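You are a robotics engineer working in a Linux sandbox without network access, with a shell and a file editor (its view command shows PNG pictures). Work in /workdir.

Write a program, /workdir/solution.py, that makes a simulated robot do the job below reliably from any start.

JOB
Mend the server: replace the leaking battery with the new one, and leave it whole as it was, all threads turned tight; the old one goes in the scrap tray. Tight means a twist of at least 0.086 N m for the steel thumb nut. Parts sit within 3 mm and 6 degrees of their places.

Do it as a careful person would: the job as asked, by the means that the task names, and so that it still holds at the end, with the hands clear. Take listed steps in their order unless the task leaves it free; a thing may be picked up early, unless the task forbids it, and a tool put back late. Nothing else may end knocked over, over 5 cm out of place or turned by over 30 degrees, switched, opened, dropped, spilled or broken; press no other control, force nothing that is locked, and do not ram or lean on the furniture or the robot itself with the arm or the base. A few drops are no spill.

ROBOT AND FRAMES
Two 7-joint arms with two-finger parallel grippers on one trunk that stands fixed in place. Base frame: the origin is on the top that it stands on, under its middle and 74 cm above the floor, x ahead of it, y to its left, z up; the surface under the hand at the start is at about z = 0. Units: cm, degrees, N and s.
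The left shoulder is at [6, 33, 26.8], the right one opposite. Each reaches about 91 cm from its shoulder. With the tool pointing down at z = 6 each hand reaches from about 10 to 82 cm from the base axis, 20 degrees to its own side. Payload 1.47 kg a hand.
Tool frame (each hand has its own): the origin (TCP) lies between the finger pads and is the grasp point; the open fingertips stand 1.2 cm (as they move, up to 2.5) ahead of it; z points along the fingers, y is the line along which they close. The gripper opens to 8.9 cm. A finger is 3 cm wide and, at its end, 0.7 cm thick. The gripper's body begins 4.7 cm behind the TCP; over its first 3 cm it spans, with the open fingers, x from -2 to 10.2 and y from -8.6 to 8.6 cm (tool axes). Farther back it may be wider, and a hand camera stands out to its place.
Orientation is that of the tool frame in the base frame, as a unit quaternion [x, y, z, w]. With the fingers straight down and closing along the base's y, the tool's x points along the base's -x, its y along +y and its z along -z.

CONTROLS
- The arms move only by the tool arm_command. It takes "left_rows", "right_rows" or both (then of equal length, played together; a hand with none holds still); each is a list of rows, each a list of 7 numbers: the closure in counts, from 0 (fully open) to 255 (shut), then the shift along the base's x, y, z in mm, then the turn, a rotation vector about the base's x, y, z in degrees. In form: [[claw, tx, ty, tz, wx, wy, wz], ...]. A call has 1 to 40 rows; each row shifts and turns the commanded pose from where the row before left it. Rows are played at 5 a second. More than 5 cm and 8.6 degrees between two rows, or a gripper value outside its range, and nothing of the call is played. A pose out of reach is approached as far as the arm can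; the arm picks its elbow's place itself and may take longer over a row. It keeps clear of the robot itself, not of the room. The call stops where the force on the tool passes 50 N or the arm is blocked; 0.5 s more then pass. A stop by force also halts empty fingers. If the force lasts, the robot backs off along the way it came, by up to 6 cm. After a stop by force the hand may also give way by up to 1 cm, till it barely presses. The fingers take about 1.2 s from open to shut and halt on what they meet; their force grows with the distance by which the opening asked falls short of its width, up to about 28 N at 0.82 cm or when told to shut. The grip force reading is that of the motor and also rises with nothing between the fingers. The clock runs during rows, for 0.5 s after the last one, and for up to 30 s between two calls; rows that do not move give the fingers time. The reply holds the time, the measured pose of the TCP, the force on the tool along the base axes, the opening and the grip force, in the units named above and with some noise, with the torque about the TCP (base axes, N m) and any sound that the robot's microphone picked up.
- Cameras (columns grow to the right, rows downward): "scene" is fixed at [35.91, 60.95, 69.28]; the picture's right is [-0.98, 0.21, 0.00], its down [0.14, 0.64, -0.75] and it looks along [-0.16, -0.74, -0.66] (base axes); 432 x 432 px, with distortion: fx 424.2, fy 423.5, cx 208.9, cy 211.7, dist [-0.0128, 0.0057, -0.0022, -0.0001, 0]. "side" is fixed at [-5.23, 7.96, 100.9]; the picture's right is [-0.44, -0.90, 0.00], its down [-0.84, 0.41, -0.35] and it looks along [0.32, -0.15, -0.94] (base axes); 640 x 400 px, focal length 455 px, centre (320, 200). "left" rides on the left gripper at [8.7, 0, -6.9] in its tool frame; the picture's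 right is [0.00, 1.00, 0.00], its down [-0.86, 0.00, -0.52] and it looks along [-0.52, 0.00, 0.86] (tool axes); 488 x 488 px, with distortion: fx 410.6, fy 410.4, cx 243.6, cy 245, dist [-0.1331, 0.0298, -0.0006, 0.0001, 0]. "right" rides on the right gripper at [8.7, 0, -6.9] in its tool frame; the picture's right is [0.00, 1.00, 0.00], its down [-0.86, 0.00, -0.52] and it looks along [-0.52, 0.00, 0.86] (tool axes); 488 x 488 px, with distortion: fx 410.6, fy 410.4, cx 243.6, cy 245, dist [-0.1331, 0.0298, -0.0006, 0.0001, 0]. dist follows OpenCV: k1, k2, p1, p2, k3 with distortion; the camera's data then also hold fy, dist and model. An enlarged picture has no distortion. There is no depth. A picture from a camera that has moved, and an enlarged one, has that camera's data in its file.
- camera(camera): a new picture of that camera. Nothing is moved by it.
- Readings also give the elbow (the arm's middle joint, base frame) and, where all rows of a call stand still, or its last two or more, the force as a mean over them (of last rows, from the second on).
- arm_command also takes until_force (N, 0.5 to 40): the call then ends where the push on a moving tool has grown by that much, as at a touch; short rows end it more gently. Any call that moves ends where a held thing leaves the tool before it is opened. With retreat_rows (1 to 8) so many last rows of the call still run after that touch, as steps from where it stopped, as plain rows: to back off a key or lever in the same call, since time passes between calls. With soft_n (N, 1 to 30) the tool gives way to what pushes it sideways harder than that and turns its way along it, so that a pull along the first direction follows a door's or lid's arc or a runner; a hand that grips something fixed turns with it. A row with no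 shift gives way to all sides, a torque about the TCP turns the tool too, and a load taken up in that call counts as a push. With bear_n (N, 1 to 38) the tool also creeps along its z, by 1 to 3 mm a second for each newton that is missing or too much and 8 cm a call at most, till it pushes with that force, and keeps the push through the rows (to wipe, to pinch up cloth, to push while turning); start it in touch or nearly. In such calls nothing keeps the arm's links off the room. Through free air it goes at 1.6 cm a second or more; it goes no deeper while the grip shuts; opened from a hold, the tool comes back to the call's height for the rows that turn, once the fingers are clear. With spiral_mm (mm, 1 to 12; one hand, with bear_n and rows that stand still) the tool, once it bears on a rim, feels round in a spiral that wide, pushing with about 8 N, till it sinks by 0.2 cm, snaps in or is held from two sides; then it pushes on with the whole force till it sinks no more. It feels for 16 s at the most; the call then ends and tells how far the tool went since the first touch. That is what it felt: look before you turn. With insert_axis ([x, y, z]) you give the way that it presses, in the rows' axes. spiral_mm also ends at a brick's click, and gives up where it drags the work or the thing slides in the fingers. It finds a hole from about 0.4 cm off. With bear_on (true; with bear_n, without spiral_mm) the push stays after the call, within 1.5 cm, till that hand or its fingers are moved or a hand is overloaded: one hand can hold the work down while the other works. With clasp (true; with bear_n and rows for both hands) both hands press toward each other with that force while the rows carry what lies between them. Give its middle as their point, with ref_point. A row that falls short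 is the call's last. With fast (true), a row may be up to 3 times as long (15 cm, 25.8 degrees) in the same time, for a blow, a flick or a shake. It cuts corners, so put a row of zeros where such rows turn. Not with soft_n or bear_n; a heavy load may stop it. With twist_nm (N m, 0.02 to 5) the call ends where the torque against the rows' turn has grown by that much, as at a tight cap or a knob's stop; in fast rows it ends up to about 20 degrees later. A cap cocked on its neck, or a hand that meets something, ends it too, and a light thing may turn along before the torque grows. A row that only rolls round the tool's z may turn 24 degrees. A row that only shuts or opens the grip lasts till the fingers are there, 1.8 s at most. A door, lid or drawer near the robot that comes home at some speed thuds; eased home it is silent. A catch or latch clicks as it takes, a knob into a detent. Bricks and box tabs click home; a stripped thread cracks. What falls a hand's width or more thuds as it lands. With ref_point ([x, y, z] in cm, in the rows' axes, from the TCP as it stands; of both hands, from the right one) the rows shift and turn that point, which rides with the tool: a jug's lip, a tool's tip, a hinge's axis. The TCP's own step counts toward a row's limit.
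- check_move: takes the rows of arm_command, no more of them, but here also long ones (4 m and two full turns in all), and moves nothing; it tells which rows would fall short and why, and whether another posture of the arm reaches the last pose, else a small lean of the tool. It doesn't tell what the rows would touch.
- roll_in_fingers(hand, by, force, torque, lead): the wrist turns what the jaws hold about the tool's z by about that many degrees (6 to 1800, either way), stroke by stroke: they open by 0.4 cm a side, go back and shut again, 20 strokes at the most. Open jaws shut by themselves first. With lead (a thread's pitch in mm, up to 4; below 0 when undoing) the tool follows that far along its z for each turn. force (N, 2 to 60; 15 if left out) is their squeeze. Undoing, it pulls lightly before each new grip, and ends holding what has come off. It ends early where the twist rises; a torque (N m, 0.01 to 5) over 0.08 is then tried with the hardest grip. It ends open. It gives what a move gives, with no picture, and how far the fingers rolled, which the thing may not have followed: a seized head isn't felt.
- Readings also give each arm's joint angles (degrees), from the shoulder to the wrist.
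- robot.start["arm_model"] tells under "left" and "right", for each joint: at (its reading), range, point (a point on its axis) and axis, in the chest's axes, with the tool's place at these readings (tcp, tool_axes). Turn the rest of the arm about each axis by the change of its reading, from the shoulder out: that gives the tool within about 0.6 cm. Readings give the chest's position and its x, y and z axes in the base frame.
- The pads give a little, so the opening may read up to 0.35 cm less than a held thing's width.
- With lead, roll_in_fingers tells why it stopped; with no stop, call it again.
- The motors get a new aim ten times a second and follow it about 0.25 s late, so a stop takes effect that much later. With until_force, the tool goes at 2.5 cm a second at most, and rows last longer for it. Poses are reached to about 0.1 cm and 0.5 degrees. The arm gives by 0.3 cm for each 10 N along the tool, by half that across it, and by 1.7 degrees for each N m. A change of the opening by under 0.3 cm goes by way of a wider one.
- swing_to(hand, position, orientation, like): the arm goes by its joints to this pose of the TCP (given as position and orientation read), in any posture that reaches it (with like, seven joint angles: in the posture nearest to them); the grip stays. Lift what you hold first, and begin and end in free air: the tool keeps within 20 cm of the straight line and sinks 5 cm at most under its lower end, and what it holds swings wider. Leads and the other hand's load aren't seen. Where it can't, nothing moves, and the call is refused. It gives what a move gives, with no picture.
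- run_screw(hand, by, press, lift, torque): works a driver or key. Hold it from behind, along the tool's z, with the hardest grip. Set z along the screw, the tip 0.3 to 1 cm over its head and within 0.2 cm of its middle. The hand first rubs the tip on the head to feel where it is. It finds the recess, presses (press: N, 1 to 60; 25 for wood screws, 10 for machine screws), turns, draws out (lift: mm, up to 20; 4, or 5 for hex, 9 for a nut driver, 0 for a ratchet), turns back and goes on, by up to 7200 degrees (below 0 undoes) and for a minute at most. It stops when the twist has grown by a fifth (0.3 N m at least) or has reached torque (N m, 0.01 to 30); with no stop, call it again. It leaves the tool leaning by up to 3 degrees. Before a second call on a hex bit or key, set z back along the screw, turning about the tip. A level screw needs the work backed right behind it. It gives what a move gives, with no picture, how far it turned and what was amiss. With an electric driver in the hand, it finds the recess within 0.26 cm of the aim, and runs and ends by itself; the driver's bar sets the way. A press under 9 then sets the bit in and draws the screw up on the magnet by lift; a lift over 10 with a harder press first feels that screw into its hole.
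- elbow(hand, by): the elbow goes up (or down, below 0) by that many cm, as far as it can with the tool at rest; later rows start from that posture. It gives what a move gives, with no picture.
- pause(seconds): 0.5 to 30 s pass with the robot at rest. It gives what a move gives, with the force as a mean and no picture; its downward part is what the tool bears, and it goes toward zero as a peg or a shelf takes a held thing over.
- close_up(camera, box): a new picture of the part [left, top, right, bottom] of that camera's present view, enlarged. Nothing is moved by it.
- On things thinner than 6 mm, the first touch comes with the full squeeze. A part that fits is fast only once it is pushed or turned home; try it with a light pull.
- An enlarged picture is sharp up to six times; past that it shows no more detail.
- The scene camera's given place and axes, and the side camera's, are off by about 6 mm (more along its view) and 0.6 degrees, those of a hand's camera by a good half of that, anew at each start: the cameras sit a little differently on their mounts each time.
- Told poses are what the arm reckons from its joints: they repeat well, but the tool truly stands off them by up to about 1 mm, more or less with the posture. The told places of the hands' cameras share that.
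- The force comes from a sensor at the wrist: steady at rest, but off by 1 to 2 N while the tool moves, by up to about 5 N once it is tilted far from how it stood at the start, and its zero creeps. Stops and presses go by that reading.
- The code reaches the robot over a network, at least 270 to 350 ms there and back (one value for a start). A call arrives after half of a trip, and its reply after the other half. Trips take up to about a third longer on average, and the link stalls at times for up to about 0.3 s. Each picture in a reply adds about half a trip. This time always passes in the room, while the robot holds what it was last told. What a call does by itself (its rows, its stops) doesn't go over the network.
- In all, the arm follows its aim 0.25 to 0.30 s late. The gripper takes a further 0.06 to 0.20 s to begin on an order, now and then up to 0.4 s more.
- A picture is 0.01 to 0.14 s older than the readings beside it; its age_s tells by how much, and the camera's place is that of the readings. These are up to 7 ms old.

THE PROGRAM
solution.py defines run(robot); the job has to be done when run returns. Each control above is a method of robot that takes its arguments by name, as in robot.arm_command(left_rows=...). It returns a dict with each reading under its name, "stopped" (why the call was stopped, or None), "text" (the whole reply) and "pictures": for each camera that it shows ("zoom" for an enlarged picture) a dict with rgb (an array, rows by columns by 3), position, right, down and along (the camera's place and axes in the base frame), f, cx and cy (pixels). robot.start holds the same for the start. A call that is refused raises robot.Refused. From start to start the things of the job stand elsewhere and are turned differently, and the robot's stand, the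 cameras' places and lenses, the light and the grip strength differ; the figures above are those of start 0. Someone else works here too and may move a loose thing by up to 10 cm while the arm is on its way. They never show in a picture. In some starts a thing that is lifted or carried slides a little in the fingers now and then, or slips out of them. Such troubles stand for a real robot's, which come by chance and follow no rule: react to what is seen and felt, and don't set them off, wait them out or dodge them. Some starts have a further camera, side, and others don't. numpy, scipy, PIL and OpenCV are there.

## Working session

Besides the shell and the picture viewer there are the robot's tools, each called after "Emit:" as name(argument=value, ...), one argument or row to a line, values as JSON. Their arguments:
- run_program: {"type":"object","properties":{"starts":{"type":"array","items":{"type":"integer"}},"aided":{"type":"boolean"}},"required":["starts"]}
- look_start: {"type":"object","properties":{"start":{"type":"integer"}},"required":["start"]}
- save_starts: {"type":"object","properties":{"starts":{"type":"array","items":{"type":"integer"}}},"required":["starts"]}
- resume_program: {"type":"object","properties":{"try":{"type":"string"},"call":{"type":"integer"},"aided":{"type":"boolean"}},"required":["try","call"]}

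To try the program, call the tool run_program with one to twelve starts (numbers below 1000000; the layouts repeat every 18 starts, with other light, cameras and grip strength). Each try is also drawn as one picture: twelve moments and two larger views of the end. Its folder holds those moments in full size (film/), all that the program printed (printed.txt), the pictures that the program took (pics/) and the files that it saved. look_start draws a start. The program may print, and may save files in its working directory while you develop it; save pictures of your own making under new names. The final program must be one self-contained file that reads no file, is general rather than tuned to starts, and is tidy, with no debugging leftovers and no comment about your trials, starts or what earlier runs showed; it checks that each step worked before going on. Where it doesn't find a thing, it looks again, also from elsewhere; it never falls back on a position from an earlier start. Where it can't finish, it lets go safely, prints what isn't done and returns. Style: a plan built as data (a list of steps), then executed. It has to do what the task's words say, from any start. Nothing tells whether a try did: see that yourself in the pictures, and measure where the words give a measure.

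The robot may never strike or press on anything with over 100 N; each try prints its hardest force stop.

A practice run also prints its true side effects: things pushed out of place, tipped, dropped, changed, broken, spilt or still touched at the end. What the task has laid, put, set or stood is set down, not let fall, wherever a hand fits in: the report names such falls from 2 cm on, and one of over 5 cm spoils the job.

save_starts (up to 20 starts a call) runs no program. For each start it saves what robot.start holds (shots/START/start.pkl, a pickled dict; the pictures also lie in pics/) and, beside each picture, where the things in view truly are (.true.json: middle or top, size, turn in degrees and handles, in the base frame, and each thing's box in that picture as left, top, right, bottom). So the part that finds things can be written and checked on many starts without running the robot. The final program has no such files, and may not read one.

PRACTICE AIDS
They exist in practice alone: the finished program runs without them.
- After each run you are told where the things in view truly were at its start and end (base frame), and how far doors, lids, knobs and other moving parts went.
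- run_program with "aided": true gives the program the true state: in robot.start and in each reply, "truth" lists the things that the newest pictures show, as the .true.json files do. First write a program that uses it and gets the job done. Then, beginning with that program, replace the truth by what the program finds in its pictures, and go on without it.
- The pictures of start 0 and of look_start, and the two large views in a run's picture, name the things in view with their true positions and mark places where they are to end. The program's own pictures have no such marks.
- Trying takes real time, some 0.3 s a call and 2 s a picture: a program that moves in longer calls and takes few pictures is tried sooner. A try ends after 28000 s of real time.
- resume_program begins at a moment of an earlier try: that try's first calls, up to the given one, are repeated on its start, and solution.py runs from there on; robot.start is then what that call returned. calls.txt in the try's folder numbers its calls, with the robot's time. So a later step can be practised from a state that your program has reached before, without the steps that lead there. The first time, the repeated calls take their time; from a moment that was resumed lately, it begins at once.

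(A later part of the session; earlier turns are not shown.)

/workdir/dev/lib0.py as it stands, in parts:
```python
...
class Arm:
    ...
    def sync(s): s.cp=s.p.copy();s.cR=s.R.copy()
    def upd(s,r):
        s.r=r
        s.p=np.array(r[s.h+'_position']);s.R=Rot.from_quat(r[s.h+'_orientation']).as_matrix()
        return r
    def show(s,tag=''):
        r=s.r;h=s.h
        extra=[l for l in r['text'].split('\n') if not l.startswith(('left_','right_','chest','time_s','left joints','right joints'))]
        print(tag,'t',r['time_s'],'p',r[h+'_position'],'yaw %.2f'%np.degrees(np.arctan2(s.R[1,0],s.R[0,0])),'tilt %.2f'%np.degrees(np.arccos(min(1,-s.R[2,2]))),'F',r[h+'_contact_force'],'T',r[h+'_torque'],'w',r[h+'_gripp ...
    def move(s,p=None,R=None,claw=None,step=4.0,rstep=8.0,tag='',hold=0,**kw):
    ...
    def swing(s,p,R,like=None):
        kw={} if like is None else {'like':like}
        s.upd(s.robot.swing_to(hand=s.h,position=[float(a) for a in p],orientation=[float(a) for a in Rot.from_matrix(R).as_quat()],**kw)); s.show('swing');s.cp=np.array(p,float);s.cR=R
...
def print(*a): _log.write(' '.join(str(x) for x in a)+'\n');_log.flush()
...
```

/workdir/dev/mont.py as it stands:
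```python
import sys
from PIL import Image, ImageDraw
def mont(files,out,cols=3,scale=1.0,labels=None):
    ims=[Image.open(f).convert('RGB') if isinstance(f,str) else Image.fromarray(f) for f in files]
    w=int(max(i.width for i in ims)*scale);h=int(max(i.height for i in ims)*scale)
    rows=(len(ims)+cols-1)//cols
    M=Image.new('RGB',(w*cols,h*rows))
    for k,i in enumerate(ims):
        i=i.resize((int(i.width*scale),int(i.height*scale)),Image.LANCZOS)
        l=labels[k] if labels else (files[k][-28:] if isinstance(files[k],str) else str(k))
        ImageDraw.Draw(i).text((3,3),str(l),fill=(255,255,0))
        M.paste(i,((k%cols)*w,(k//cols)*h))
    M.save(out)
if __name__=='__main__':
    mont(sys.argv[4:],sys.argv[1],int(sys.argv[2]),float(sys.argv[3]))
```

View /workdir/view/a.png

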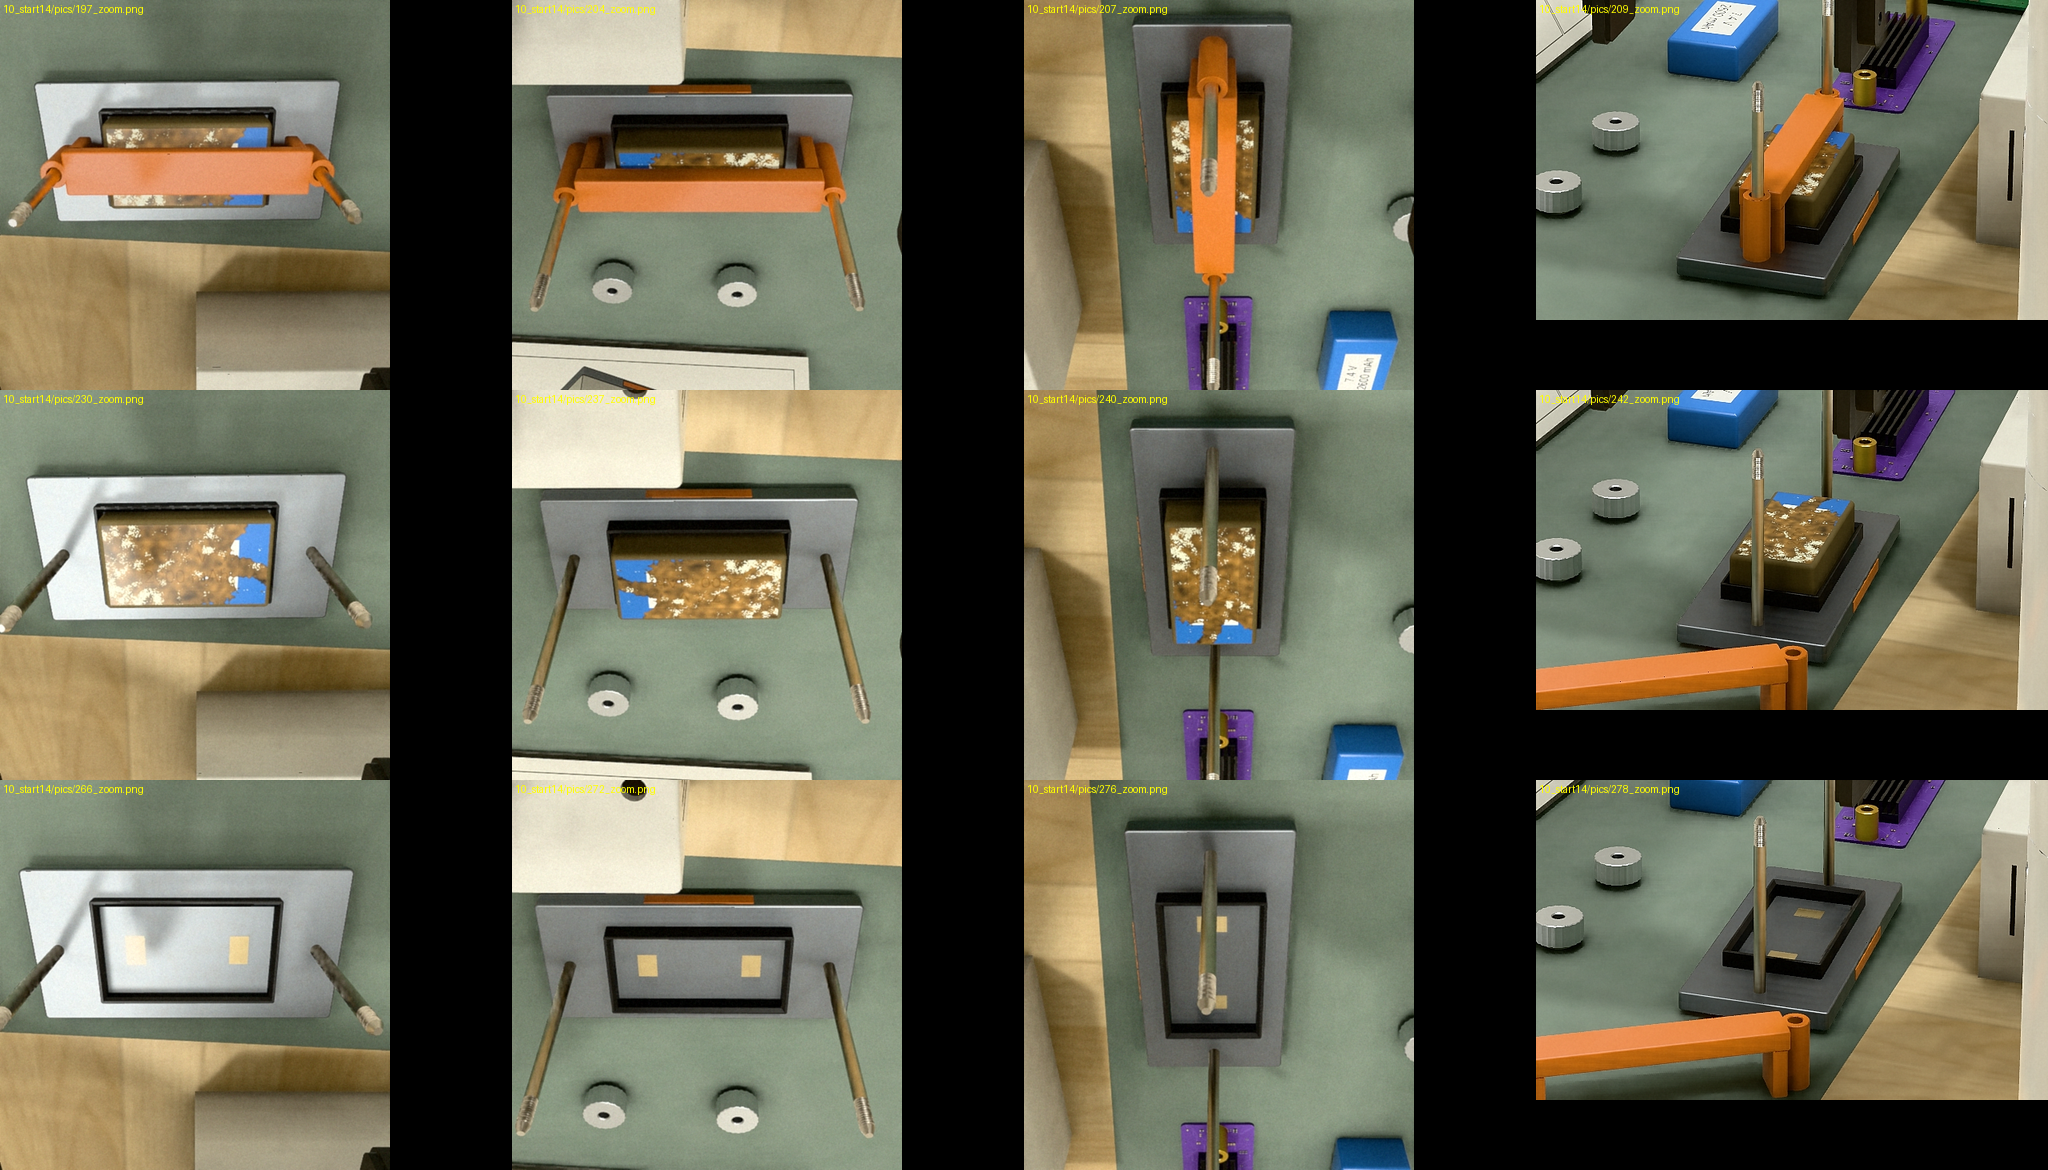

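```bash
cd /workdir; d=runs/010_start14; grep -n -A4 -B2 "411.9" $d/log.txt | cut -c1-600; python3 dev/mont.py view/a.png 3 0.75 shots/{0,2,5,8,15,1,4,7,10,11,12,16}/pics/000_side.png
```

```text
44-   truth [('server base', [24.9, 15.6, 4.4], [13.2, 6.4, 8.7], -87.0, 0, [0.0, 8.7]), ('new battery', [34.3, -1.2, 1.0], [7.0, 3.7, 1.9], 92.0, 0, [0.0, 1.9]), ('battery clamp', [25.9, 29.1, 1.4], [12.0, 1.8, 2.8], -147.0, 0, [0.0, 2.8]), ('main board', [27.1, -14.2, 1.1], [12.2, 5.6, 2.2], -180.0, 0, [0.0, 2.2]), ('drive board', [26.0, -2.9, 0.8], [12.2, 4.0, 1.6], -87.0, 0, [0.0, 1.6]), ('server cover', [14.1, 8.1, 4.7], [13.2, 6.4, 9.4], -87.0, 0, [0.0, 9.5]), ('steel thumb nut', [35.0, 18.0, 0.7], [2.1, 2.2, 1.3], -91.0, 0, [0.0, 1.3]), ('steel thumb nut', [35.0, 11.2, 0.7], [2.1, 2.2, 
45-mv [ 24.1  -24.8   15.11] t 409.1 p [24.1, -24.75, 15.05] yaw -27.18 tilt 0.23 F [0.6, 0.7, -0.7] T [-0.11, 0.09, 0.01] w 3.67 27.7 q [11, -60, 14, 172, 14, 67, 40]  
46:mv [ 24.1  -24.8    4.41] t 411.9 p [24.39, -25.18, 15.12] yaw -28.35 tilt 0.11 F [0.7, 0.5, -0.5] T [-0.08, 0.11, 0.01] w 3.67 27.4 q [36, -59, -14, 172, -12, 67, 62] stopped in row 1 (right hand): the arm was blocked (forearm on something outside); the commanded pos ['the right forearm leant on something, up to 290 N', 'hardest press of base, trunk or arm so far: 240 N', 'stops so far: 1']
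47-rel t 414.7 p [24.38, -25.18, 13.66] yaw -28.35 tilt 0.23 F [0.8, 0.4, -0.9] T [-0.06, 0.12, 0.02] w 3.67 27.9 q [35, -58, -14, 174, -13, 64, 62]  ['hardest press of base, trunk or arm so far: 240 N', 'stops so far: 1']
48-grip 109 t 415.9 p [24.37, -25.18, 13.63] yaw -28.35 tilt 0.23 F [0.5, 0.6, 0.2] T [-0.09, 0.07, 0.02] w 5.12 0.0 q [35, -58, -14, 174, -13, 64, 62]  ['heard: thud', 'hardest press of base, trunk or arm so far: 240 N', 'stops so far: 1']
49-mv [ 24.1 -24.8  16. ] t 417.0 p [24.05, -24.73, 16.03] yaw -28.35 tilt 0.11 F [0.6, 0.6, -0.2] T [-0.09, 0.09, 0.01] w 5.12 0.0 q [36, -60, -12, 171, -11, 69, 63]  ['hardest press of base, trunk or arm so far: 240 N', 'stops so far: 1']
50-   truth [('server base', [24.9, 15.6, 4.4], [13.2, 6.4, 8.7], -87.0, 0, [0.0, 8.7]), ('new battery', [34.3, -1.2, 1.0], [7.0, 3.7, 1.9], 92.0, 0, [0.0, 1.9]), ('battery clamp', [25.9, 29.1, 1.4], [12.0, 1.8, 2.8], -147.0, 0, [0.0, 2.8]), ('main board', [27.1, -14.2, 1.1], [12.2, 5.6, 2.2], -180.0, 0, [0.0, 2.2]), ('drive board', [26.0, -2.9, 0.8], [12.2, 4.0, 1.6], -87.0, 0, [0.0, 1.6]), ('server cover', [14.1, 8.1, 4.7], [13.2, 6.4, 9.4], -87.0, 0, [0.0, 9.5]), ('steel thumb nut', [35.0, 18.0, 0.7], [2.1, 2.2, 1.3], -91.0, 0, [0.0, 1.3]), ('steel thumb nut', [35.0, 11.2, 0.7], [2.1, 2.2, 
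```

View /workdir/view/a.png

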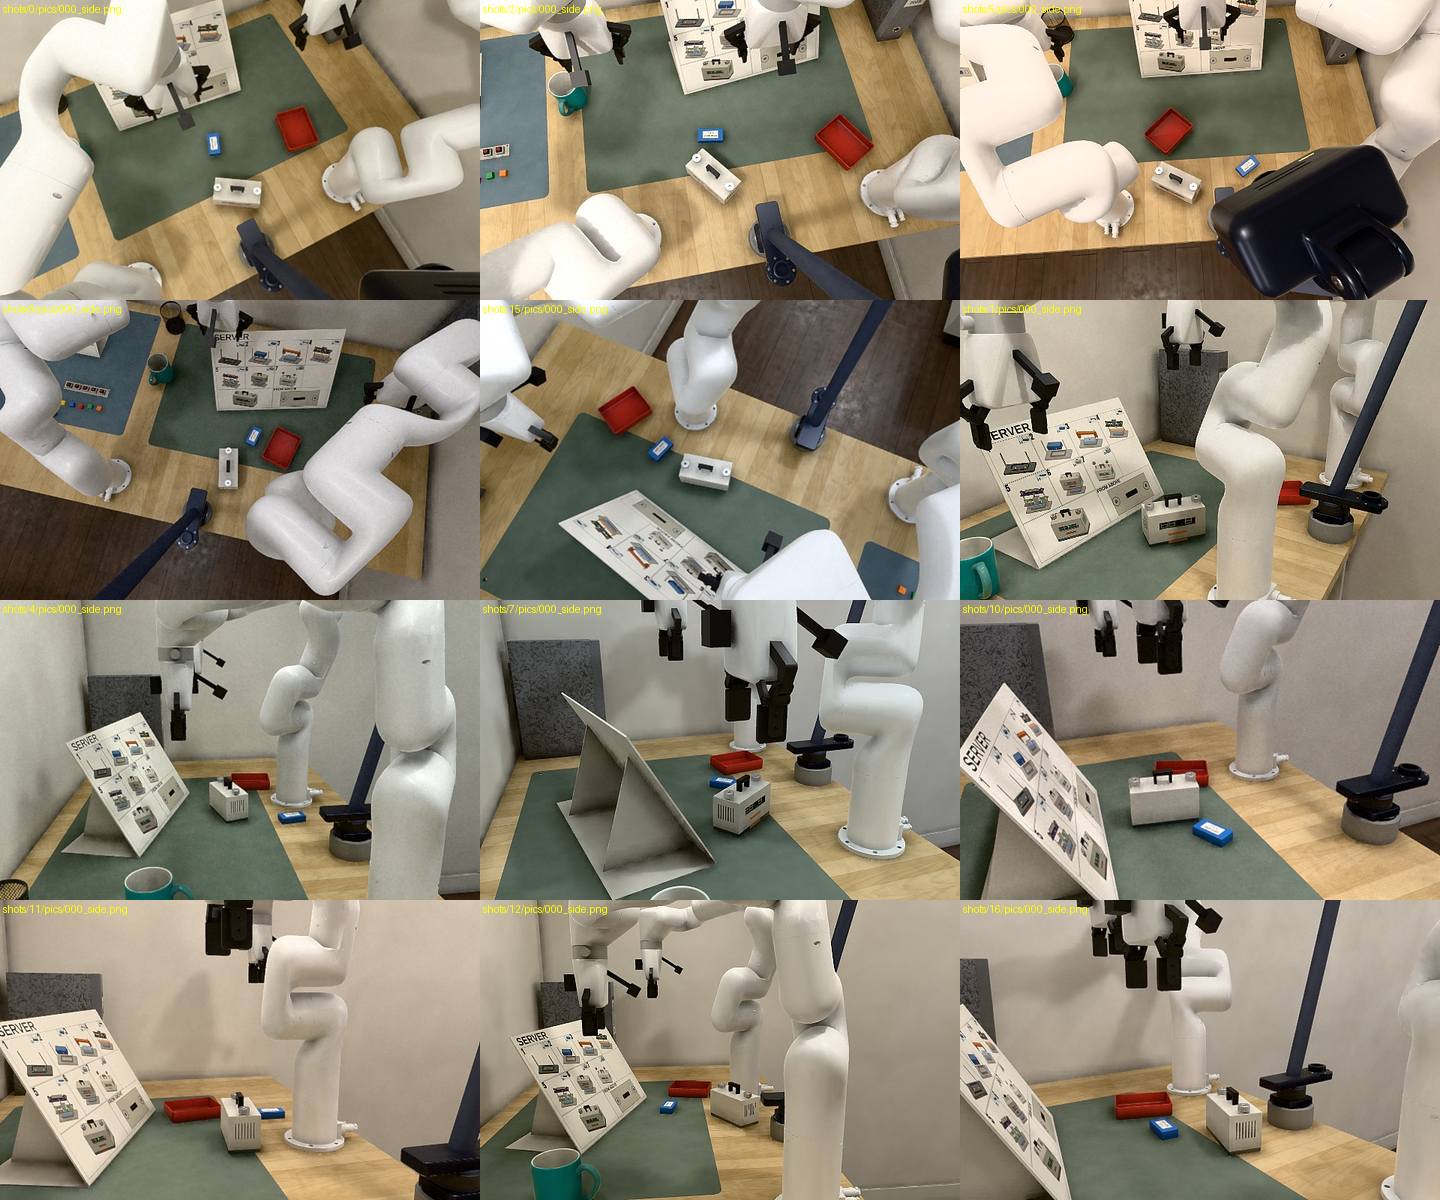

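```bash
cd /workdir; cat > dev/util.py <<'E'
import numpy as np, cv2, json, pickle, glob
from PIL import Image
from mont import mont
def loadpic(f):
    j=json.load(open(f[:-4]+'.json'))
    p={k:(np.array(v,float) if isinstance(v,list) else v) for k,v in j.items()}
    p['rgb']=np.array(Image.open(f).convert('RGB'));p['file']=f
    return p
def proj(pic,P):
    d=np.atleast_2d(P)-pic['position']
    z=d@pic['along']
    x=d@pic['right']/z;y=d@pic['down']/z
    bad=(z<=0)|(x*x+y*y>1.3)
    if 'dist' in pic:
        k1,k2,p1,p2,k3=pic['dist'];r=x*x+y*y;g=1+k1*r+k2*r*r
        x,y=x*g+2*p1*x*y+p2*(r+2*x*x),y*g+p1*(r+2*y*y)+2*p2*x*y
    u=np.c_[pic['cx']+pic['f']*x,pic['cy']+pic.get('fy',pic['f'])*y];u[bad]=-1e4
    return u
def ortho(pic,xr=(-15,85),yr=(-105,75),res=0.4,z=0):
    X,Y=np.meshgrid(np.arange(xr[1],xr[0],-res),np.arange(yr[1],yr[0],-res),indexing='ij')
    u=proj(pic,np.c_[X.ravel(),Y.ravel(),np.full(X.size,z)]).astype(np.float32).reshape(*X.shape,2)
    return cv2.remap(pic['rgb'],u[...,0],u[...,1],cv2.INTER_LINEAR)
def start(s): return pickle.load(open(f'/workdir/shots/{s}/start.pkl','rb'))
def truth(s):
    out={}
    for f in glob.glob(f'/workdir/shots/{s}/pics/*.true.json'):
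        for o in json.load(open(f))['things']:
            out.setdefault(o['name'],{}).update(o)
    for o in out.values():
        if 'centre' not in o: o['centre']=o['top']
    return out
E
cd dev; python3 - <<'E'
from util import *
ims=[];lab=[]
for s in (1,14,0,11):
    d=start(s)
    for c in ('scene','side','right'):
        o=ortho(d['pictures'][c])
        for y in range(-100,70,10): cv2.line(o,(int((75-y)/.4),0),(int((75-y)/.4),12 if y%50 else 250),(255,0,255),1)
        for x in range(-10,85,10): cv2.line(o,(0,int((85-x)/.4)),(12 if x%50 else 450,int((85-x)/.4)),(255,0,255),1)
        ims.append(o);lab.append(f'{s} {c}')
mont(ims,'../view/a.png',3,1,lab)
for s in range(18):
    t=truth(s);o=[]
    for n in ('server base','new battery','scrap tray'):
        c=t[n]['centre'];o.append('R%.0f@%.0f L%.0f'%(np.hypot(c[0]-6,c[1]+33),np.degrees(np.arctan2(c[1]+33,c[0]-6)),np.hypot(c[0]-6,c[1]-33)))
    d=start(s)
    print(s,o,t.get('coffee mug',{}).get('centre'),t.get('box file',{}).get('centre'),d['right_elbow'])
E
```

```text
0 ['R32@71 L37', 'R42@46 L46', 'R22@11 L65'] None None [1.09, -53.69, 47.61]
1 ['R59@66 L27', 'R46@74 L25', 'R23@63 L47'] [47.1, 57.0, 4.8] None [10.21, -28.6, 55.91]
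2 ['R45@75 L25', 'R49@60 L34', 'R17@24 L61'] [47.1, 47.0, 4.8] None [3.71, -34.6, 56.41]
3 ['R55@63 L30', 'R41@56 L40', 'R21@24 L61'] [47.1, 47.0, 4.8] None [13.2, -28.19, 55.29]
4 ['R21@19 L62', 'R15@77 L52', 'R19@-56 L82'] [42.0, 22.0, 4.8] [59.5, -75.0, 18.0] [2.09, -26.4, 55.59]
5 ['R47@84 L20', 'R26@67 L43', 'R54@64 L29'] [47.0, 52.0, 4.8] None [10.81, -27.8, 55.71]
6 ['R53@62 L32', 'R40@81 L28', 'R18@29 L59'] None None [12.8, -28.5, 55.42]
7 ['R54@67 L27', 'R36@58 L40', 'R20@58 L50'] [47.1, 52.0, 4.8] None [10.49, -28.21, 55.81]
8 ['R28@67 L42', 'R32@38 L53', 'R24@21 L62'] [47.0, 27.0, 4.8] [64.5, -70.0, 18.0] [1.09, -23.08, 54.52]
9 ['R61@65 L28', 'R45@70 L28', 'R20@60 L50'] [47.0, 57.0, 4.8] None [10.29, -28.41, 55.9]
10 ['R31@24 L60', 'R32@46 L48', 'R19@-9 L72'] None [64.5, -70.0, 18.0] [4.01, -25.78, 55.6]
11 ['R16@-12 L71', 'R18@-78 L84', 'R33@-46 L92'] [47.0, 7.0, 4.8] None [5.8, -30.41, 56.5]
12 ['R21@73 L46', 'R27@23 L61', 'R18@-17 L73'] [47.1, 27.0, 4.8] [64.5, -70.0, 18.0] [2.8, -25.9, 55.5]
13 ['R55@57 L36', 'R39@57 L39', 'R22@26 L60'] [47.1, 47.0, 4.8] None [12.19, -29.98, 55.8]
14 ['R52@69 L26', 'R43@48 L44', 'R20@24 L61'] [47.1, 47.0, 4.8] None [13.9, -27.6, 55.0]
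15 ['R20@34 L57', 'R16@-15 L72', 'R21@-65 L85'] [47.1, 17.0, 4.8] [64.5, -80.0, 18.0] [2.91, -26.2, 55.6]
16 ['R35@72 L34', 'R31@48 L48', 'R20@25 L60'] [47.1, 42.0, 4.8] None [-0.01, -48.7, 51.41]
17 ['R60@72 L21', 'R43@56 L38', 'R22@56 L49'] [47.1, 57.0, 4.8] None [7.81, -30.09, 56.4]
```

View /workdir/view/a.png

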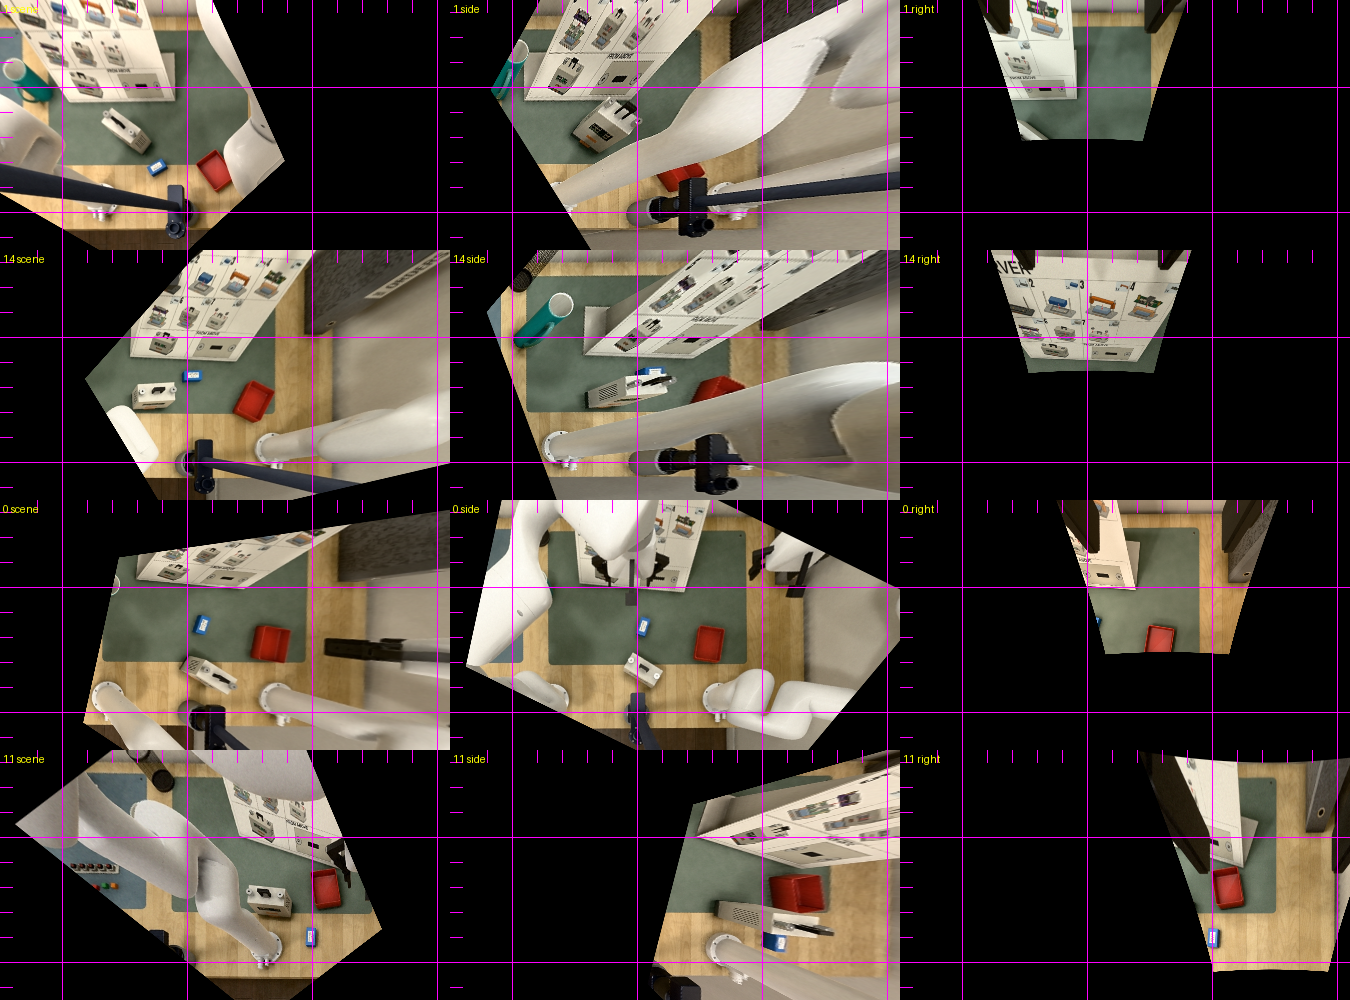

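```bash
cd /workdir; cat > dev/kin.py <<'E'
import numpy as np
from scipy.spatial.transform import Rotation as Rot
class Kin:
    def __init__(s,start,hand):
        m=start['arm_model'][hand]
        s.o=np.array(start['chest position']);s.at=np.array(m['at']);s.rng=np.array(m['range'])
        s.pt=np.array(m['point'])+s.o;s.ax=np.array(m['axis']);s.ax/=np.linalg.norm(s.ax,axis=1)[:,None]
        s.tcp=np.array(m['tcp'])+s.o;s.R0=np.array(m['tool_axes']).T
    def fk(s,q):
        R=np.eye(3);t=np.zeros(3);P=[];A=[]
        Rs=Rot.from_rotvec(s.ax*np.radians(np.array(q)-s.at)[:,None]).as_matrix()
        for i in range(7):
            P.append(R@s.pt[i]+t);A.append(R@s.ax[i])
            t=t+R@(s.pt[i]-Rs[i]@s.pt[i]);R=R@Rs[i]
        return R@s.tcp+t,R@s.R0,np.array(P),np.array(A)
    def ik(s,p,R,q,fix=()):
        q=np.array(q,float)
        for i in range(100):
            p0,R0,P,A=s.fk(q)
            e=np.r_[p-p0,20*Rot.from_matrix(R@R0.T).as_rotvec()]
            if np.linalg.norm(e)<1e-3: return q
            J=np.r_[np.cross(A,p0-P).T,20*A.T];J[:,list(fix)]=0
            d=np.degrees(J.T@np.linalg.solve(J@J.T+0.5*np.eye(6),e))
            q+=d*min(1,15/abs(d).max())
        return None
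E
cd dev; python3 - <<'E'
from util import *
from kin import *
def down(yaw):
    c,s=np.cos(np.radians(yaw)),np.sin(np.radians(yaw))
    return np.array([[c,s,0],[s,-c,0],[0,0,-1.]])
np.set_printoptions(precision=1,suppress=True,linewidth=200)
K=Kin(start(14),'right')
p,R,P,A=K.fk([36,-59,-14,172,-12,67,62]);print(p,P,A)
K=Kin(start(11),'right')
for j5 in (160,140,-140):
  q=[-12,-10,0,140,j5,-50,90]
  for z in (3,10,22,30):
    q=K.ik(np.array([21.6,-36.3,z]),down(85),q,fix=[4]);p,R,P,A=K.fk(q)
    print(j5,z,q,P[3],P[4])
E
cd ..; cat > dev/e6.py <<'E'
def run(robot):
    L=Arm(robot,'left');A=Arm(robot,'right');K=Kin(robot.start,'right')
    L.move([30,25,38])
    flip=abs(robot.start['pictures']['scene']['position'][0]+29.16)>0.005
    print('flip',flip)
    c=np.array([21.6,-36.3,0])
    def chk(p,R):
        d=(np.array(p)-A.cp)*10; w=Rot.from_matrix(R@A.cR.T).as_rotvec(degrees=True)
        t=time.time()
        r=robot.check_move(right_rows=[[A.claw,*map(float,d),*map(float,w)]]);print('CHECK',{k:v for k,v in r.items() if k in('text','stopped')},time.time()-t)
    def mv(p,R=None,**kw):
        R=A.cR if R is None else R
        chk(p,R);A.move(p,R,**kw);print('      elbow',A.r['right_elbow'],[v for k,v in A.r.items() if 'allow' in k])
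    def roll(a):
        r=robot.check_move(right_rows=[[A.claw,0,0,0,0,0,a/4]]*4);print('CHECK',r['text'])
        n=int(np.ceil(abs(a)/24))
        A.upd(robot.arm_command(right_rows=[[A.claw,0,0,0,0,0,a/n]]*n));A.show('roll %d'%a);A.sync();print('      elbow',A.r['right_elbow'],[v for k,v in A.r.items() if 'allow' in k])
    A.show()
    mv([30,-55,33],down(-70),claw=150)
    if flip:
        p=np.array([30,-40,33.]);q=K.ik(p,down(85),[-12,-10,0,140,150,-50,90],fix=[4]);print(q)
        A.swing(p,down(85),[float(a) for a in q])
    else: mv([30,-40,33],down(85))
    mv(c+[0,0,22]);mv(c+[0,0,14])
    roll(100 if flip else -100);roll(90 if flip else -90);roll(-190 if flip else 190)
    mv(c+[0,0,22],down(85))
    mv([15,-20,22],down(140));mv([15,-20,10]);mv([15,-20,3.5]);robot.camera(camera='scene');mv([15,-20,22])
    mv(c+[0,0,22],down(85))
    mv([9.9,-50.8,16],down(-3));mv([9.9,-50.8,5]);mv([9.9,-50.8,16])
    mv([28.7,-56.6,16],down(9));mv([28.7,-56.6,6])
E
cat dev/lib0.py dev/kin.py dev/e6.py > solution.py
```

```text
[ 24.1 -25.   15. ] [[  6.  -33.   26.8]
 [  6.  -33.   26.8]
 [-14.3 -47.8  41.9]
 [-11.4 -47.3  46.3]
 [ 18.1 -29.5  39.7]
 [ 18.1 -29.5  39.7]
 [ 24.3 -25.2  30. ]] [[ 0.   0.   1. ]
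 [-0.6  0.8  0. ]
 [-0.7 -0.5  0.5]
 [-0.5  0.9  0.2]
 [ 0.8  0.5 -0.4]
 [-0.6  0.8  0. ]
 [-0.   0.  -1. ]]
160 3 [ 56.   -9.2 -59.2 162.4 160.  -23.5 110.5] [  8.6 -37.2  56.2] [ 28.9 -34.3  27.7]
160 10 [ 33.9 -23.9 -34.3 160.  160.  -41.8 112.1] [  1.1 -39.8  55.4] [ 28.9 -34.1  34.7]
160 22 [ 40.3 -40.2 -29.7 148.5 160.  -69.  119.2] [ -4.1 -44.9  52.1] [ 28.5 -33.2  46.7]
160 30 [ 50.  -44.6 -29.  136.9 160.  -84.2 125.6] [ -3.2 -47.9  50.9] [ 28.1 -32.4  54.7]
140 3 [ 71.3 -19.1 -67.  165.6 140.  -27.9 137.1] [  8.1 -41.8  55.2] [ 27.2 -31.2  27.7]
140 10 [ 62.6 -39.9 -51.6 163.5 140.  -51.4 141.1] [  2.2 -49.3  51.4] [ 26.9 -30.8  34.7]
140 22 [ 92.7 -76.5 -41.2 155.1 140.  -95.4 171.5] [ 10.7 -60.3  37.5] [ 23.4 -28.9  46.7]
Traceback (most recent call last):
  File "<stdin>", line 13, in <module>
  File "/workdir/dev/kin.py", line 11, in fk
    Rs=Rot.from_rotvec(s.ax*np.radians(np.array(q)-s.at)[:,None]).as_matrix()
                                       ~~~~~~~~~~~^~~~~
TypeError: unsupported operand type(s) for -: 'NoneType' and 'float'
```

Emit:
run_program(
  starts=[11,29],
  aided=true,
)

```text
start 11: the program ran to its end; ended at 51 s after 38 calls; force stops 0; side effects: none; picture: runs/011_start11/film.png
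truly, at the start (base frame, cm): server base middle [21.6, -36.3, 4.4], turned -95.0 degrees; new battery middle [9.9, -50.8, 1.0], turned 177.0 degrees; main board middle [21.6, -36.3, 4.9], turned -95.0 degrees; server cover middle [21.6, -36.3, 5.7], turned -95.0 degrees; steel thumb nut middle [22.1, -30.8, 8.5], turned -95.0 degrees; steel thumb nut middle [21.0, -41.8, 8.5], turned -95.0 degrees; leaking battery middle [21.6, -36.3, 2.0], turned -95.0 degrees; scrap tray top [28.7, -56.6, 0.3], turned 9.0 degrees; coffee mug middle [47.0, 7.0, 4.8], turned 168.0 degrees; scrap tray middle [28.7, -56.6, 1.5], turned 9.0 degrees
truly, at the end (base frame, cm): server base middle [21.6, -36.3, 4.4], turned -95.0 degrees; new battery middle [9.9, -50.8, 1.0], turned 177.0 degrees; main board middle [21.6, -36.3, 4.9], turned -95.0 degrees; server cover middle [21.6, -36.3, 5.7], turned -95.0 degrees; steel thumb nut middle [22.1, -30.8, 8.5], turned -95.0 degrees; steel thumb nut middle [21.0, -41.8, 8.5], turned -95.0 degrees; leaking battery middle [21.6, -36.3, 2.0], turned -95.0 degrees; scrap tray top [28.7, -56.6, 0.3], turned 9.0 degrees; scrap tray middle [28.7, -56.6, 1.5], turned 9.0 degrees; server leaflet middle [53.2, -44.9, 13.3], turned -107.0 degrees; box file middle [64.5, -90.0, 18.0], turned -90.0 degrees; coffee mug middle [47.0, 7.0, 4.8], turned 168.0 degrees

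start 29: the program ran to its end; ended at 48 s after 37 calls; force stops 2, the hardest at 64 N; side effects: none; picture: runs/011_start29/film.png
truly, at the start (base frame, cm): server base middle [21.6, -36.3, 4.4], turned -95.0 degrees; new battery middle [9.9, -50.8, 1.0], turned 177.0 degrees; main board middle [21.6, -36.3, 4.9], turned -95.0 degrees; server cover middle [21.6, -36.3, 5.7], turned -95.0 degrees; steel thumb nut middle [22.1, -30.8, 8.5], turned -95.0 degrees; steel thumb nut middle [21.0, -41.8, 8.5], turned -95.0 degrees; scrap tray top [28.7, -56.6, 0.3], turned 9.0 degrees; coffee mug middle [47.0, 7.0, 4.8], turned 168.0 degrees; scrap tray middle [28.7, -56.6, 1.5], turned 9.0 degrees
truly, at the end (base frame, cm): server base middle [22.1, -37.8, 4.4], turned -67.0 degrees; new battery middle [9.9, -50.8, 1.0], turned 177.0 degrees; main board middle [22.1, -37.8, 4.9], turned -67.0 degrees; server cover middle [22.1, -37.8, 5.7], turned -67.0 degrees; steel thumb nut middle [20.0, -32.7, 8.5], turned -63.0 degrees; steel thumb nut middle [24.3, -42.9, 8.5], turned 15.0 degrees; leaking battery middle [22.1, -37.9, 2.0], turned -67.0 degrees; scrap tray top [28.7, -56.6, 0.3], turned 9.0 degrees; scrap tray middle [28.7, -56.6, 1.5], turned 9.0 degrees; server leaflet middle [53.2, -44.9, 13.3], turned -107.0 degrees; coffee mug middle [47.0, 7.0, 4.8], turned 168.0 degrees
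```

```bash
cd /workdir; for d in runs/011*; do echo $d; sed -E 's/ F \[[^]]*\] T \[[^]]*\] w [0-9.]+ [0-9.]+//' $d/log.txt | cut -c1-420; done
```

```text
runs/011_start11
mv [30. 25. 38.] t 3.0 p [30.09, 24.97, 38.07] yaw 180.00 tilt 0.00 q [39, -43, -12, 127, -8, 96, -150]  
flip False
 t 0.0 p [6.82, -73.04, 34.8] yaw 180.00 tilt 0.00 q [-88, -15, -1, 113, 0, 82, 91]  
CHECK {'stopped': None, 'text': 'every row is in reach'} 0.35431838035583496
mv [ 30. -55.  33.] t 7.3 p [30.07, -54.92, 32.94] yaw -69.89 tilt 0.23 q [-53, -30, 8, 128, 4, 82, 23]  
      elbow [0.51, -24.3, 54.71] [[220.0, -280.0]]
CHECK {'stopped': None, 'text': 'every row is in reach'} 0.6179990768432617
mv [ 30. -40.  33.] t 12.5 p [30.08, -40.03, 32.97] yaw 85.06 tilt 0.32 q [-8, -45, -5, 137, -4, 88, -97]  
      elbow [-10.9, -31.01, 51.19] [[360.0, -170.0]]
CHECK {'stopped': None, 'text': 'every row is in reach'} 0.5985822677612305
mv [ 21.6 -36.3  22. ] t 15.0 p [21.72, -36.3, 21.95] yaw 84.89 tilt 0.11 q [-9, -72, -2, 165, -2, 87, -94]  
      elbow [-19.9, -29.28, 41.01] [[130.0, -60.0]]
CHECK {'stopped': None, 'text': 'every row is in reach'} 0.2716703414916992
mv [ 21.6 -36.3  14. ] t 16.7 p [21.61, -36.25, 13.98] yaw 84.89 tilt 0.26 q [-9, -74, -3, 179, -4, 75, -94]  
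      elbow [-20.43, -29.3, 40.0] [[170.0, -60.0]]
CHECK every row is in reach
roll -100 t 19.1 p [21.71, -36.27, 13.94] yaw -15.17 tilt 0.26 q [-30, -77, 21, 178, 21, 79, -15]  
      elbow [-16.69, -17.51, 38.21] [[70.0, -160.0]]
CHECK every row is in reach
roll -90 t 21.3 p [21.68, -36.28, 13.93] yaw -105.21 tilt 0.11 q [-47, -84, 36, 176, 36, 88, 61]  
      elbow [-11.4, -9.9, 33.91] [[0.0, -250.0]]
CHECK every row is in reach
roll 190 t 24.3 p [21.69, -36.26, 13.95] yaw 85.38 tilt 0.16 q [-4, -74, -8, 178, -8, 76, -90]  
      elbow [-20.7, -31.7, 40.0] [[190.0, -60.0]]
CHECK {'stopped': None, 'text': 'every row is in reach'} 0.5138671398162842
mv [ 21.6 -36.3  22. ] t 26.3 p [21.62, -36.26, 22.08] yaw 84.73 tilt 0.23 q [-3, -73, -6, 165, -6, 87, -90]  
      elbow [-20.39, -32.0, 40.5] [[140.0, -60.0]]
CHECK {'stopped': None, 'text': "right hand would fall short: row 1 (row 1: the arm would meet the robot's body; short by 10.5 cm and 32.0 degrees; another posture of the arm reaches the last pose)"} 0.44423604011535645
mv [ 15. -20.  22.] t 28.8 p [18.84, -29.49, 22.04] yaw 107.66 tilt 0.16 q [-1, -82, 10, 166, 9, 95, -106]  ["right hand out of reach, approached as far as the arm can: row 4 (row 4: the arm would meet the robot's body; short by 2.5 cm and 8.0 degrees)"]
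      elbow [-22.2, -31.7, 36.32] [[0.0, 0.0]]
CHECK {'stopped': None, 'text': "right hand would fall short: row 1 (row 1: the arm would meet the robot's body; short by 6.9 cm and 0.0 degrees; no clear posture reaches the last pose from here; it does with the tool turned by [-5.0, 14.0, 0.0] degrees about the base axes)"} 0.41927313804626465
mv [ 15. -20.  10.] t 30.7 p [18.81, -29.5, 16.86] yaw 107.57 tilt 0.16 q [1, -86, 12, 176, 12, 90, -106]  ["right hand out of reach, approached as far as the arm can: row 2 (row 2: the arm would meet the robot's body; short by 2.9 cm and 0.0 degrees)"]
      elbow [-22.89, -32.2, 33.91] [[70.0, -30.0]]
CHECK {'stopped': None, 'text': "right hand would fall short: row 1 (row 1: the arm would meet the robot's body; short by 6.5 cm and 0.0 degrees; no clear posture reaches the last pose from here; it does with the tool turned by [-5.0, 14.0, 0.0] degrees about the base axes)"} 0.5416746139526367
mv [ 15.  -20.    3.5] t 32.3 p [18.82, -29.5, 16.89] yaw 107.57 tilt 0.16 q [1, -86, 12, 176, 12, 90, -106]  ["right hand out of reach, approached as far as the arm can: row 1 (row 1: the arm would meet the robot's body; short by 3.2 cm and 0.0 degrees)"]
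      elbow [-22.89, -32.2, 33.91] [[70.0, -30.0]]
CHECK {'stopped': None, 'text': 'every row is in reach'} 0.4497818946838379
mv [ 15. -20.  22.] t 34.7 p [18.83, -29.47, 21.7] yaw 107.66 tilt 0.11 q [-1, -82, 10, 167, 10, 95, -107]  ["right hand out of reach, approached as far as the arm can: row 2 (row 2: the arm would meet the robot's body; short by 2.6 cm and 0.0 degrees)"]
      elbow [-22.21, -31.39, 36.1] [[0.0, 0.0]]
CHECK {'stopped': None, 'text': 'every row is in reach'} 0.3498082160949707
mv [ 21.6 -36.3  22. ] t 37.6 p [25.4, -45.84, 21.67] yaw 52.62 tilt 0.11 q [-33, -51, 0, 159, 0, 72, -86]  
      elbow [-10.28, -22.52, 49.4] [[340.0, -170.0]]
CHECK {'stopped': None, 'text': 'every row is in reach'} 0.3196995258331299
mv [  9.9 -50.8  16. ] t 41.2 p [13.76, -60.35, 15.62] yaw -35.38 tilt 0.11 q [-70, -33, -4, 159, -3, 54, -36]  
      elbow [1.7, -22.48, 54.31] [[270.0, -190.0]]
CHECK {'stopped': None, 'text': 'every row is in reach'} 0.31534433364868164
mv [  9.9 -50.8   5. ] t 43.1 p [13.69, -60.28, 4.62] yaw -35.28 tilt 0.16 q [-69, -13, -6, 166, -3, 27, -36]  
      elbow [4.92, -31.9, 56.51] [[250.0, -180.0]]
CHECK {'stopped': None, 'text': 'every row is in reach'} 0.5244357585906982
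mv [  9.9 -50.8  16. ] t 45.0 p [13.74, -60.33, 15.68] yaw -35.28 tilt 0.16 q [-70, -33, -4, 159, -3, 54, -36]  
      elbow [1.68, -22.32, 54.23] [[270.0, -190.0]]
CHECK {'stopped': None, 'text': 'every row is in reach'} 0.3415095806121826
mv [ 28.7 -56.6  16. ] t 48.1 p [32.43, -66.13, 15.68] yaw -23.54 tilt 0.26 q [-57, -3, 6, 133, 0, 50, -28]  
      elbow [8.4, -35.69, 56.4] [[200.0, -140.0]]
CHECK {'stopped': None, 'text': 'every row is in reach'} 0.5158023834228516
mv [ 28.7 -56.6   6. ] t 50.8 p [32.53, -66.15, 5.66] yaw -23.54 tilt 0.36 q [-56, 9, 4, 138, -2, 33, -26]  
      elbow [11.9, -40.89, 54.9] [[210.0, -150.0]]
runs/011_start29
mv [30. 25. 38.] t 2.7 p [30.01, 25.01, 38.02] yaw 180.00 tilt 0.11 q [34, -43, -9, 127, -6, 95, -153]  
flip True
 t 0.0 p [6.82, -73.03, 35.77] yaw 180.00 tilt 0.00 q [-87, -15, -2, 111, 0, 84, 92]  
CHECK {'stopped': None, 'text': 'every row is in reach'} 0.2971048355102539
mv [ 30. -55.  33.] t 6.7 p [30.04, -54.96, 32.96] yaw -69.80 tilt 0.11 q [-53, -30, 8, 128, 4, 82, 23]  
      elbow [0.39, -24.4, 54.71] [[220.0, -280.0]]
[ 72.26978505 -40.29122226 -50.63600272 118.89799867 150.
 -89.44938828 124.68342164]
swing t 11.7 p [30.0, -39.99, 32.97] yaw 85.22 tilt 0.00 q [68, -37, -50, 118, 153, -87, 120]  
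CHECK {'stopped': None, 'text': 'every row is in reach'} 0.5604918003082275
mv [ 21.6 -36.3  22. ] t 13.8 p [21.54, -36.33, 22.0] yaw 85.22 tilt 0.16 q [55, -48, -36, 150, 153, -74, 132]  
      elbow [-2.21, -50.2, 49.69] [[80.0, -50.0]]
CHECK {'stopped': None, 'text': 'every row is in reach'} 0.23026251792907715
mv [ 21.6 -36.3  14. ] t 15.4 p [21.55, -36.33, 13.97] yaw 85.22 tilt 0.16 q [56, -42, -44, 159, 147, -58, 134]  
      elbow [-0.3, -48.91, 51.09] [[80.0, -60.0]]
CHECK right hand would fall short: row 3, 4 (row 3: the arm would meet the robot's body; short by 0.0 cm and 5.0 degrees; another posture of the arm reaches the last pose)
roll 100 t 17.4 p [21.63, -36.29, 14.02] yaw 150.09 tilt 0.23 q [74, -58, -51, 162, 136, -70, 89]  ["right hand out of reach, approached as far as the arm can: row 4 (row 4: the arm would meet the robot's body; short by 0.0 cm and 15.0 degrees)"]
      elbow [3.5, -56.19, 45.29] [[150.0, 0.0]]
CHECK right hand would fall short: row 1, 2, 3, 4 (row 1: the arm would meet the robot's body; short by 0.0 cm and 22.0 degrees; another posture of the arm reaches the last pose)
roll 90 t 18.8 p [21.61, -36.3, 14.01] yaw 149.87 tilt 0.23 q [74, -58, -51, 162, 136, -70, 89]  ["right hand out of reach, approached as far as the arm can: row 1 (row 1: the arm would meet the robot's body; short by 0.0 cm and 22.0 degrees)"]
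      elbow [3.5, -56.19, 45.29] [[150.0, 0.0]]
CHECK right hand would fall short: row 4 (row 4: joint 5, 7 at its end (1 is at the shoulder); short by 0.1 cm and 40.0 degrees; another posture of the arm reaches the last pose)
roll -190 t 21.5 p [21.57, -36.39, 13.96] yaw -0.34 tilt 0.11 q [0, -24, -8, 156, 175, -48, 176]  ['right hand out of reach, approached as far as the arm can: row 7 (row 7: joint 5, 7 at its end (1 is at the shoulder); short by 0.1 cm and 16.0 degrees)']
      elbow [-1.41, -33.7, 55.59] [[0.0, -140.0]]
CHECK {'stopped': None, 'text': 'every row is in reach'} 0.3137092590332031
mv [ 21.6 -36.3  22. ] t 24.8 p [21.59, -36.25, 22.05] yaw 85.06 tilt 0.34 q [27, -36, -23, 148, 166, -67, 109]  
      elbow [-4.8, -40.82, 53.41] [[80.0, -50.0]]
CHECK {'stopped': None, 'text': "right hand would fall short: row 1 (row 1: the arm would meet the robot's body; short by 15.1 cm and 47.0 degrees; another posture of the arm reaches the last pose)"} 0.7366204261779785
mv [ 15. -20.  22.] t 26.4 p [20.64, -33.93, 21.99] yaw 92.92 tilt 0.23 q [30, -37, -19, 149, 167, -67, 107]  ["right hand out of reach, approached as far as the arm can: row 2 (row 2: the arm would meet the robot's body; short by 2.5 cm and 8.0 degrees)"]
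      elbow [-5.09, -41.51, 53.1] [[80.0, -50.0]]
CHECK {'stopped': None, 'text': 'every row is in reach'} 0.21039247512817383
mv [ 15. -20.  10.] t 28.2 p [20.67, -33.97, 10.26] yaw 92.76 tilt 0.36 q [32, -24, -26, 162, 164, -42, 107]  
      elbow [0.5, -39.11, 55.39] [[80.0, -50.0]]
CHECK {'stopped': None, 'text': "right hand would fall short: row 1 (row 1: the arm would meet the robot's body; short by 1.5 cm and 0.0 degrees; no clear posture reaches the last pose from here; it does with the tool turned by [-1.0, 15.0, 0.0] degrees about the base axes)"} 1.5023887157440186
mv [ 15.  -20.    3.5] t 29.7 p [20.75, -33.93, 10.24] yaw 92.76 tilt 1.02 q [32, -23, -26, 161, 165, -42, 107] stopped in row 2 (right hand): the force on the tool passed its limit at 64 N (the readings are from ["right hand out of reach, approached as far as the arm can: row 2 (row 2: the arm would meet the robot's body; short by 1.5 cm and 0.0 degrees)", 'stops so far: 1, the hardest at 64 N']
      elbow [1.01, -38.81, 55.59] [[80.0, -50.0]]
CHECK {'stopped': None, 'text': "right hand would fall short: row 1 (row 1: the arm would meet the robot's body; short by 17.2 cm and 0.0 degrees; another posture of the arm reaches the last pose)"} 2.706775665283203
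mv [ 15. -20.  22.] t 31.6 p [20.14, -32.49, 11.18] yaw 92.76 tilt 0.81 q [33, -26, -21, 162, 167, -45, 111]  ["right hand out of reach, approached as far as the arm can: row 1 (row 1: the arm would meet the robot's body; short by 1.8 cm and 0.0 degrees)", 'stops so far: 1, the hardest at 64 N']
      elbow [-0.12, -39.09, 55.3] [[70.0, -50.0]]
CHECK {'stopped': None, 'text': 'every row is in reach'} 1.3096888065338135
mv [ 21.6 -36.3  22. ] t 34.0 p [26.74, -48.81, 11.35] yaw 85.38 tilt 0.32 q [49, -9, -81, 139, 167, -43, 73]  ['stops so far: 1, the hardest at 64 N']
      elbow [7.41, -39.19, 55.9] [[110.0, -310.0]]
CHECK {'stopped': None, 'text': 'every row is in reach'} 0.29431772232055664
mv [  9.9 -50.8  16. ] t 37.4 p [15.03, -63.31, 5.24] yaw -2.86 tilt 0.23 q [65, -23, -128, 131, 151, -38, 141]  ['stops so far: 1, the hardest at 64 N']
      elbow [3.6, -47.61, 52.6] [[60.0, -360.0]]
CHECK {'stopped': None, 'text': 'every row is in reach'} 0.5869143009185791
mv [  9.9 -50.8   5. ] t 39.4 p [15.02, -63.45, 2.44] yaw -2.64 tilt 0.16 q [69, -27, -132, 131, 145, -35, 146] stopped in row 3 (right hand): the force on the tool passed its limit at 60 N (the readings are from ['stops so far: 2, the hardest at 64 N']
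      elbow [3.79, -49.61, 51.39] [[60.0, -360.0]]
CHECK {'stopped': None, 'text': 'every row is in reach'} 0.24567890167236328
mv [  9.9 -50.8  16. ] t 42.8 p [9.96, -50.72, 16.05] yaw -2.64 tilt 0.34 q [-22, -31, -38, 152, 157, -56, 140]  ['stops so far: 2, the hardest at 64 N']
      elbow [-6.0, -31.71, 53.99] [[60.0, -360.0]]
CHECK {'stopped': None, 'text': 'every row is in reach'} 0.48172736167907715
mv [ 28.7 -56.6  16. ] t 46.3 p [28.74, -56.49, 16.06] yaw 8.83 tilt 0.51 q [71, -17, -106, 122, 160, -55, 147]  ['stops so far: 2, the hardest at 64 N']
      elbow [7.6, -43.89, 54.5] [[40.0, -360.0]]
CHECK {'stopped': None, 'text': 'every row is in reach'} 0.3791193962097168
mv [ 28.7 -56.6   6. ] t 48.2 p [28.7, -56.42, 6.04] yaw 9.18 tilt 0.34 q [86, -27, -120, 129, 144, -43, 162]  ['stops so far: 2, the hardest at 64 N']
      elbow [9.6, -48.89, 51.69] [[40.0, -360.0]]
```

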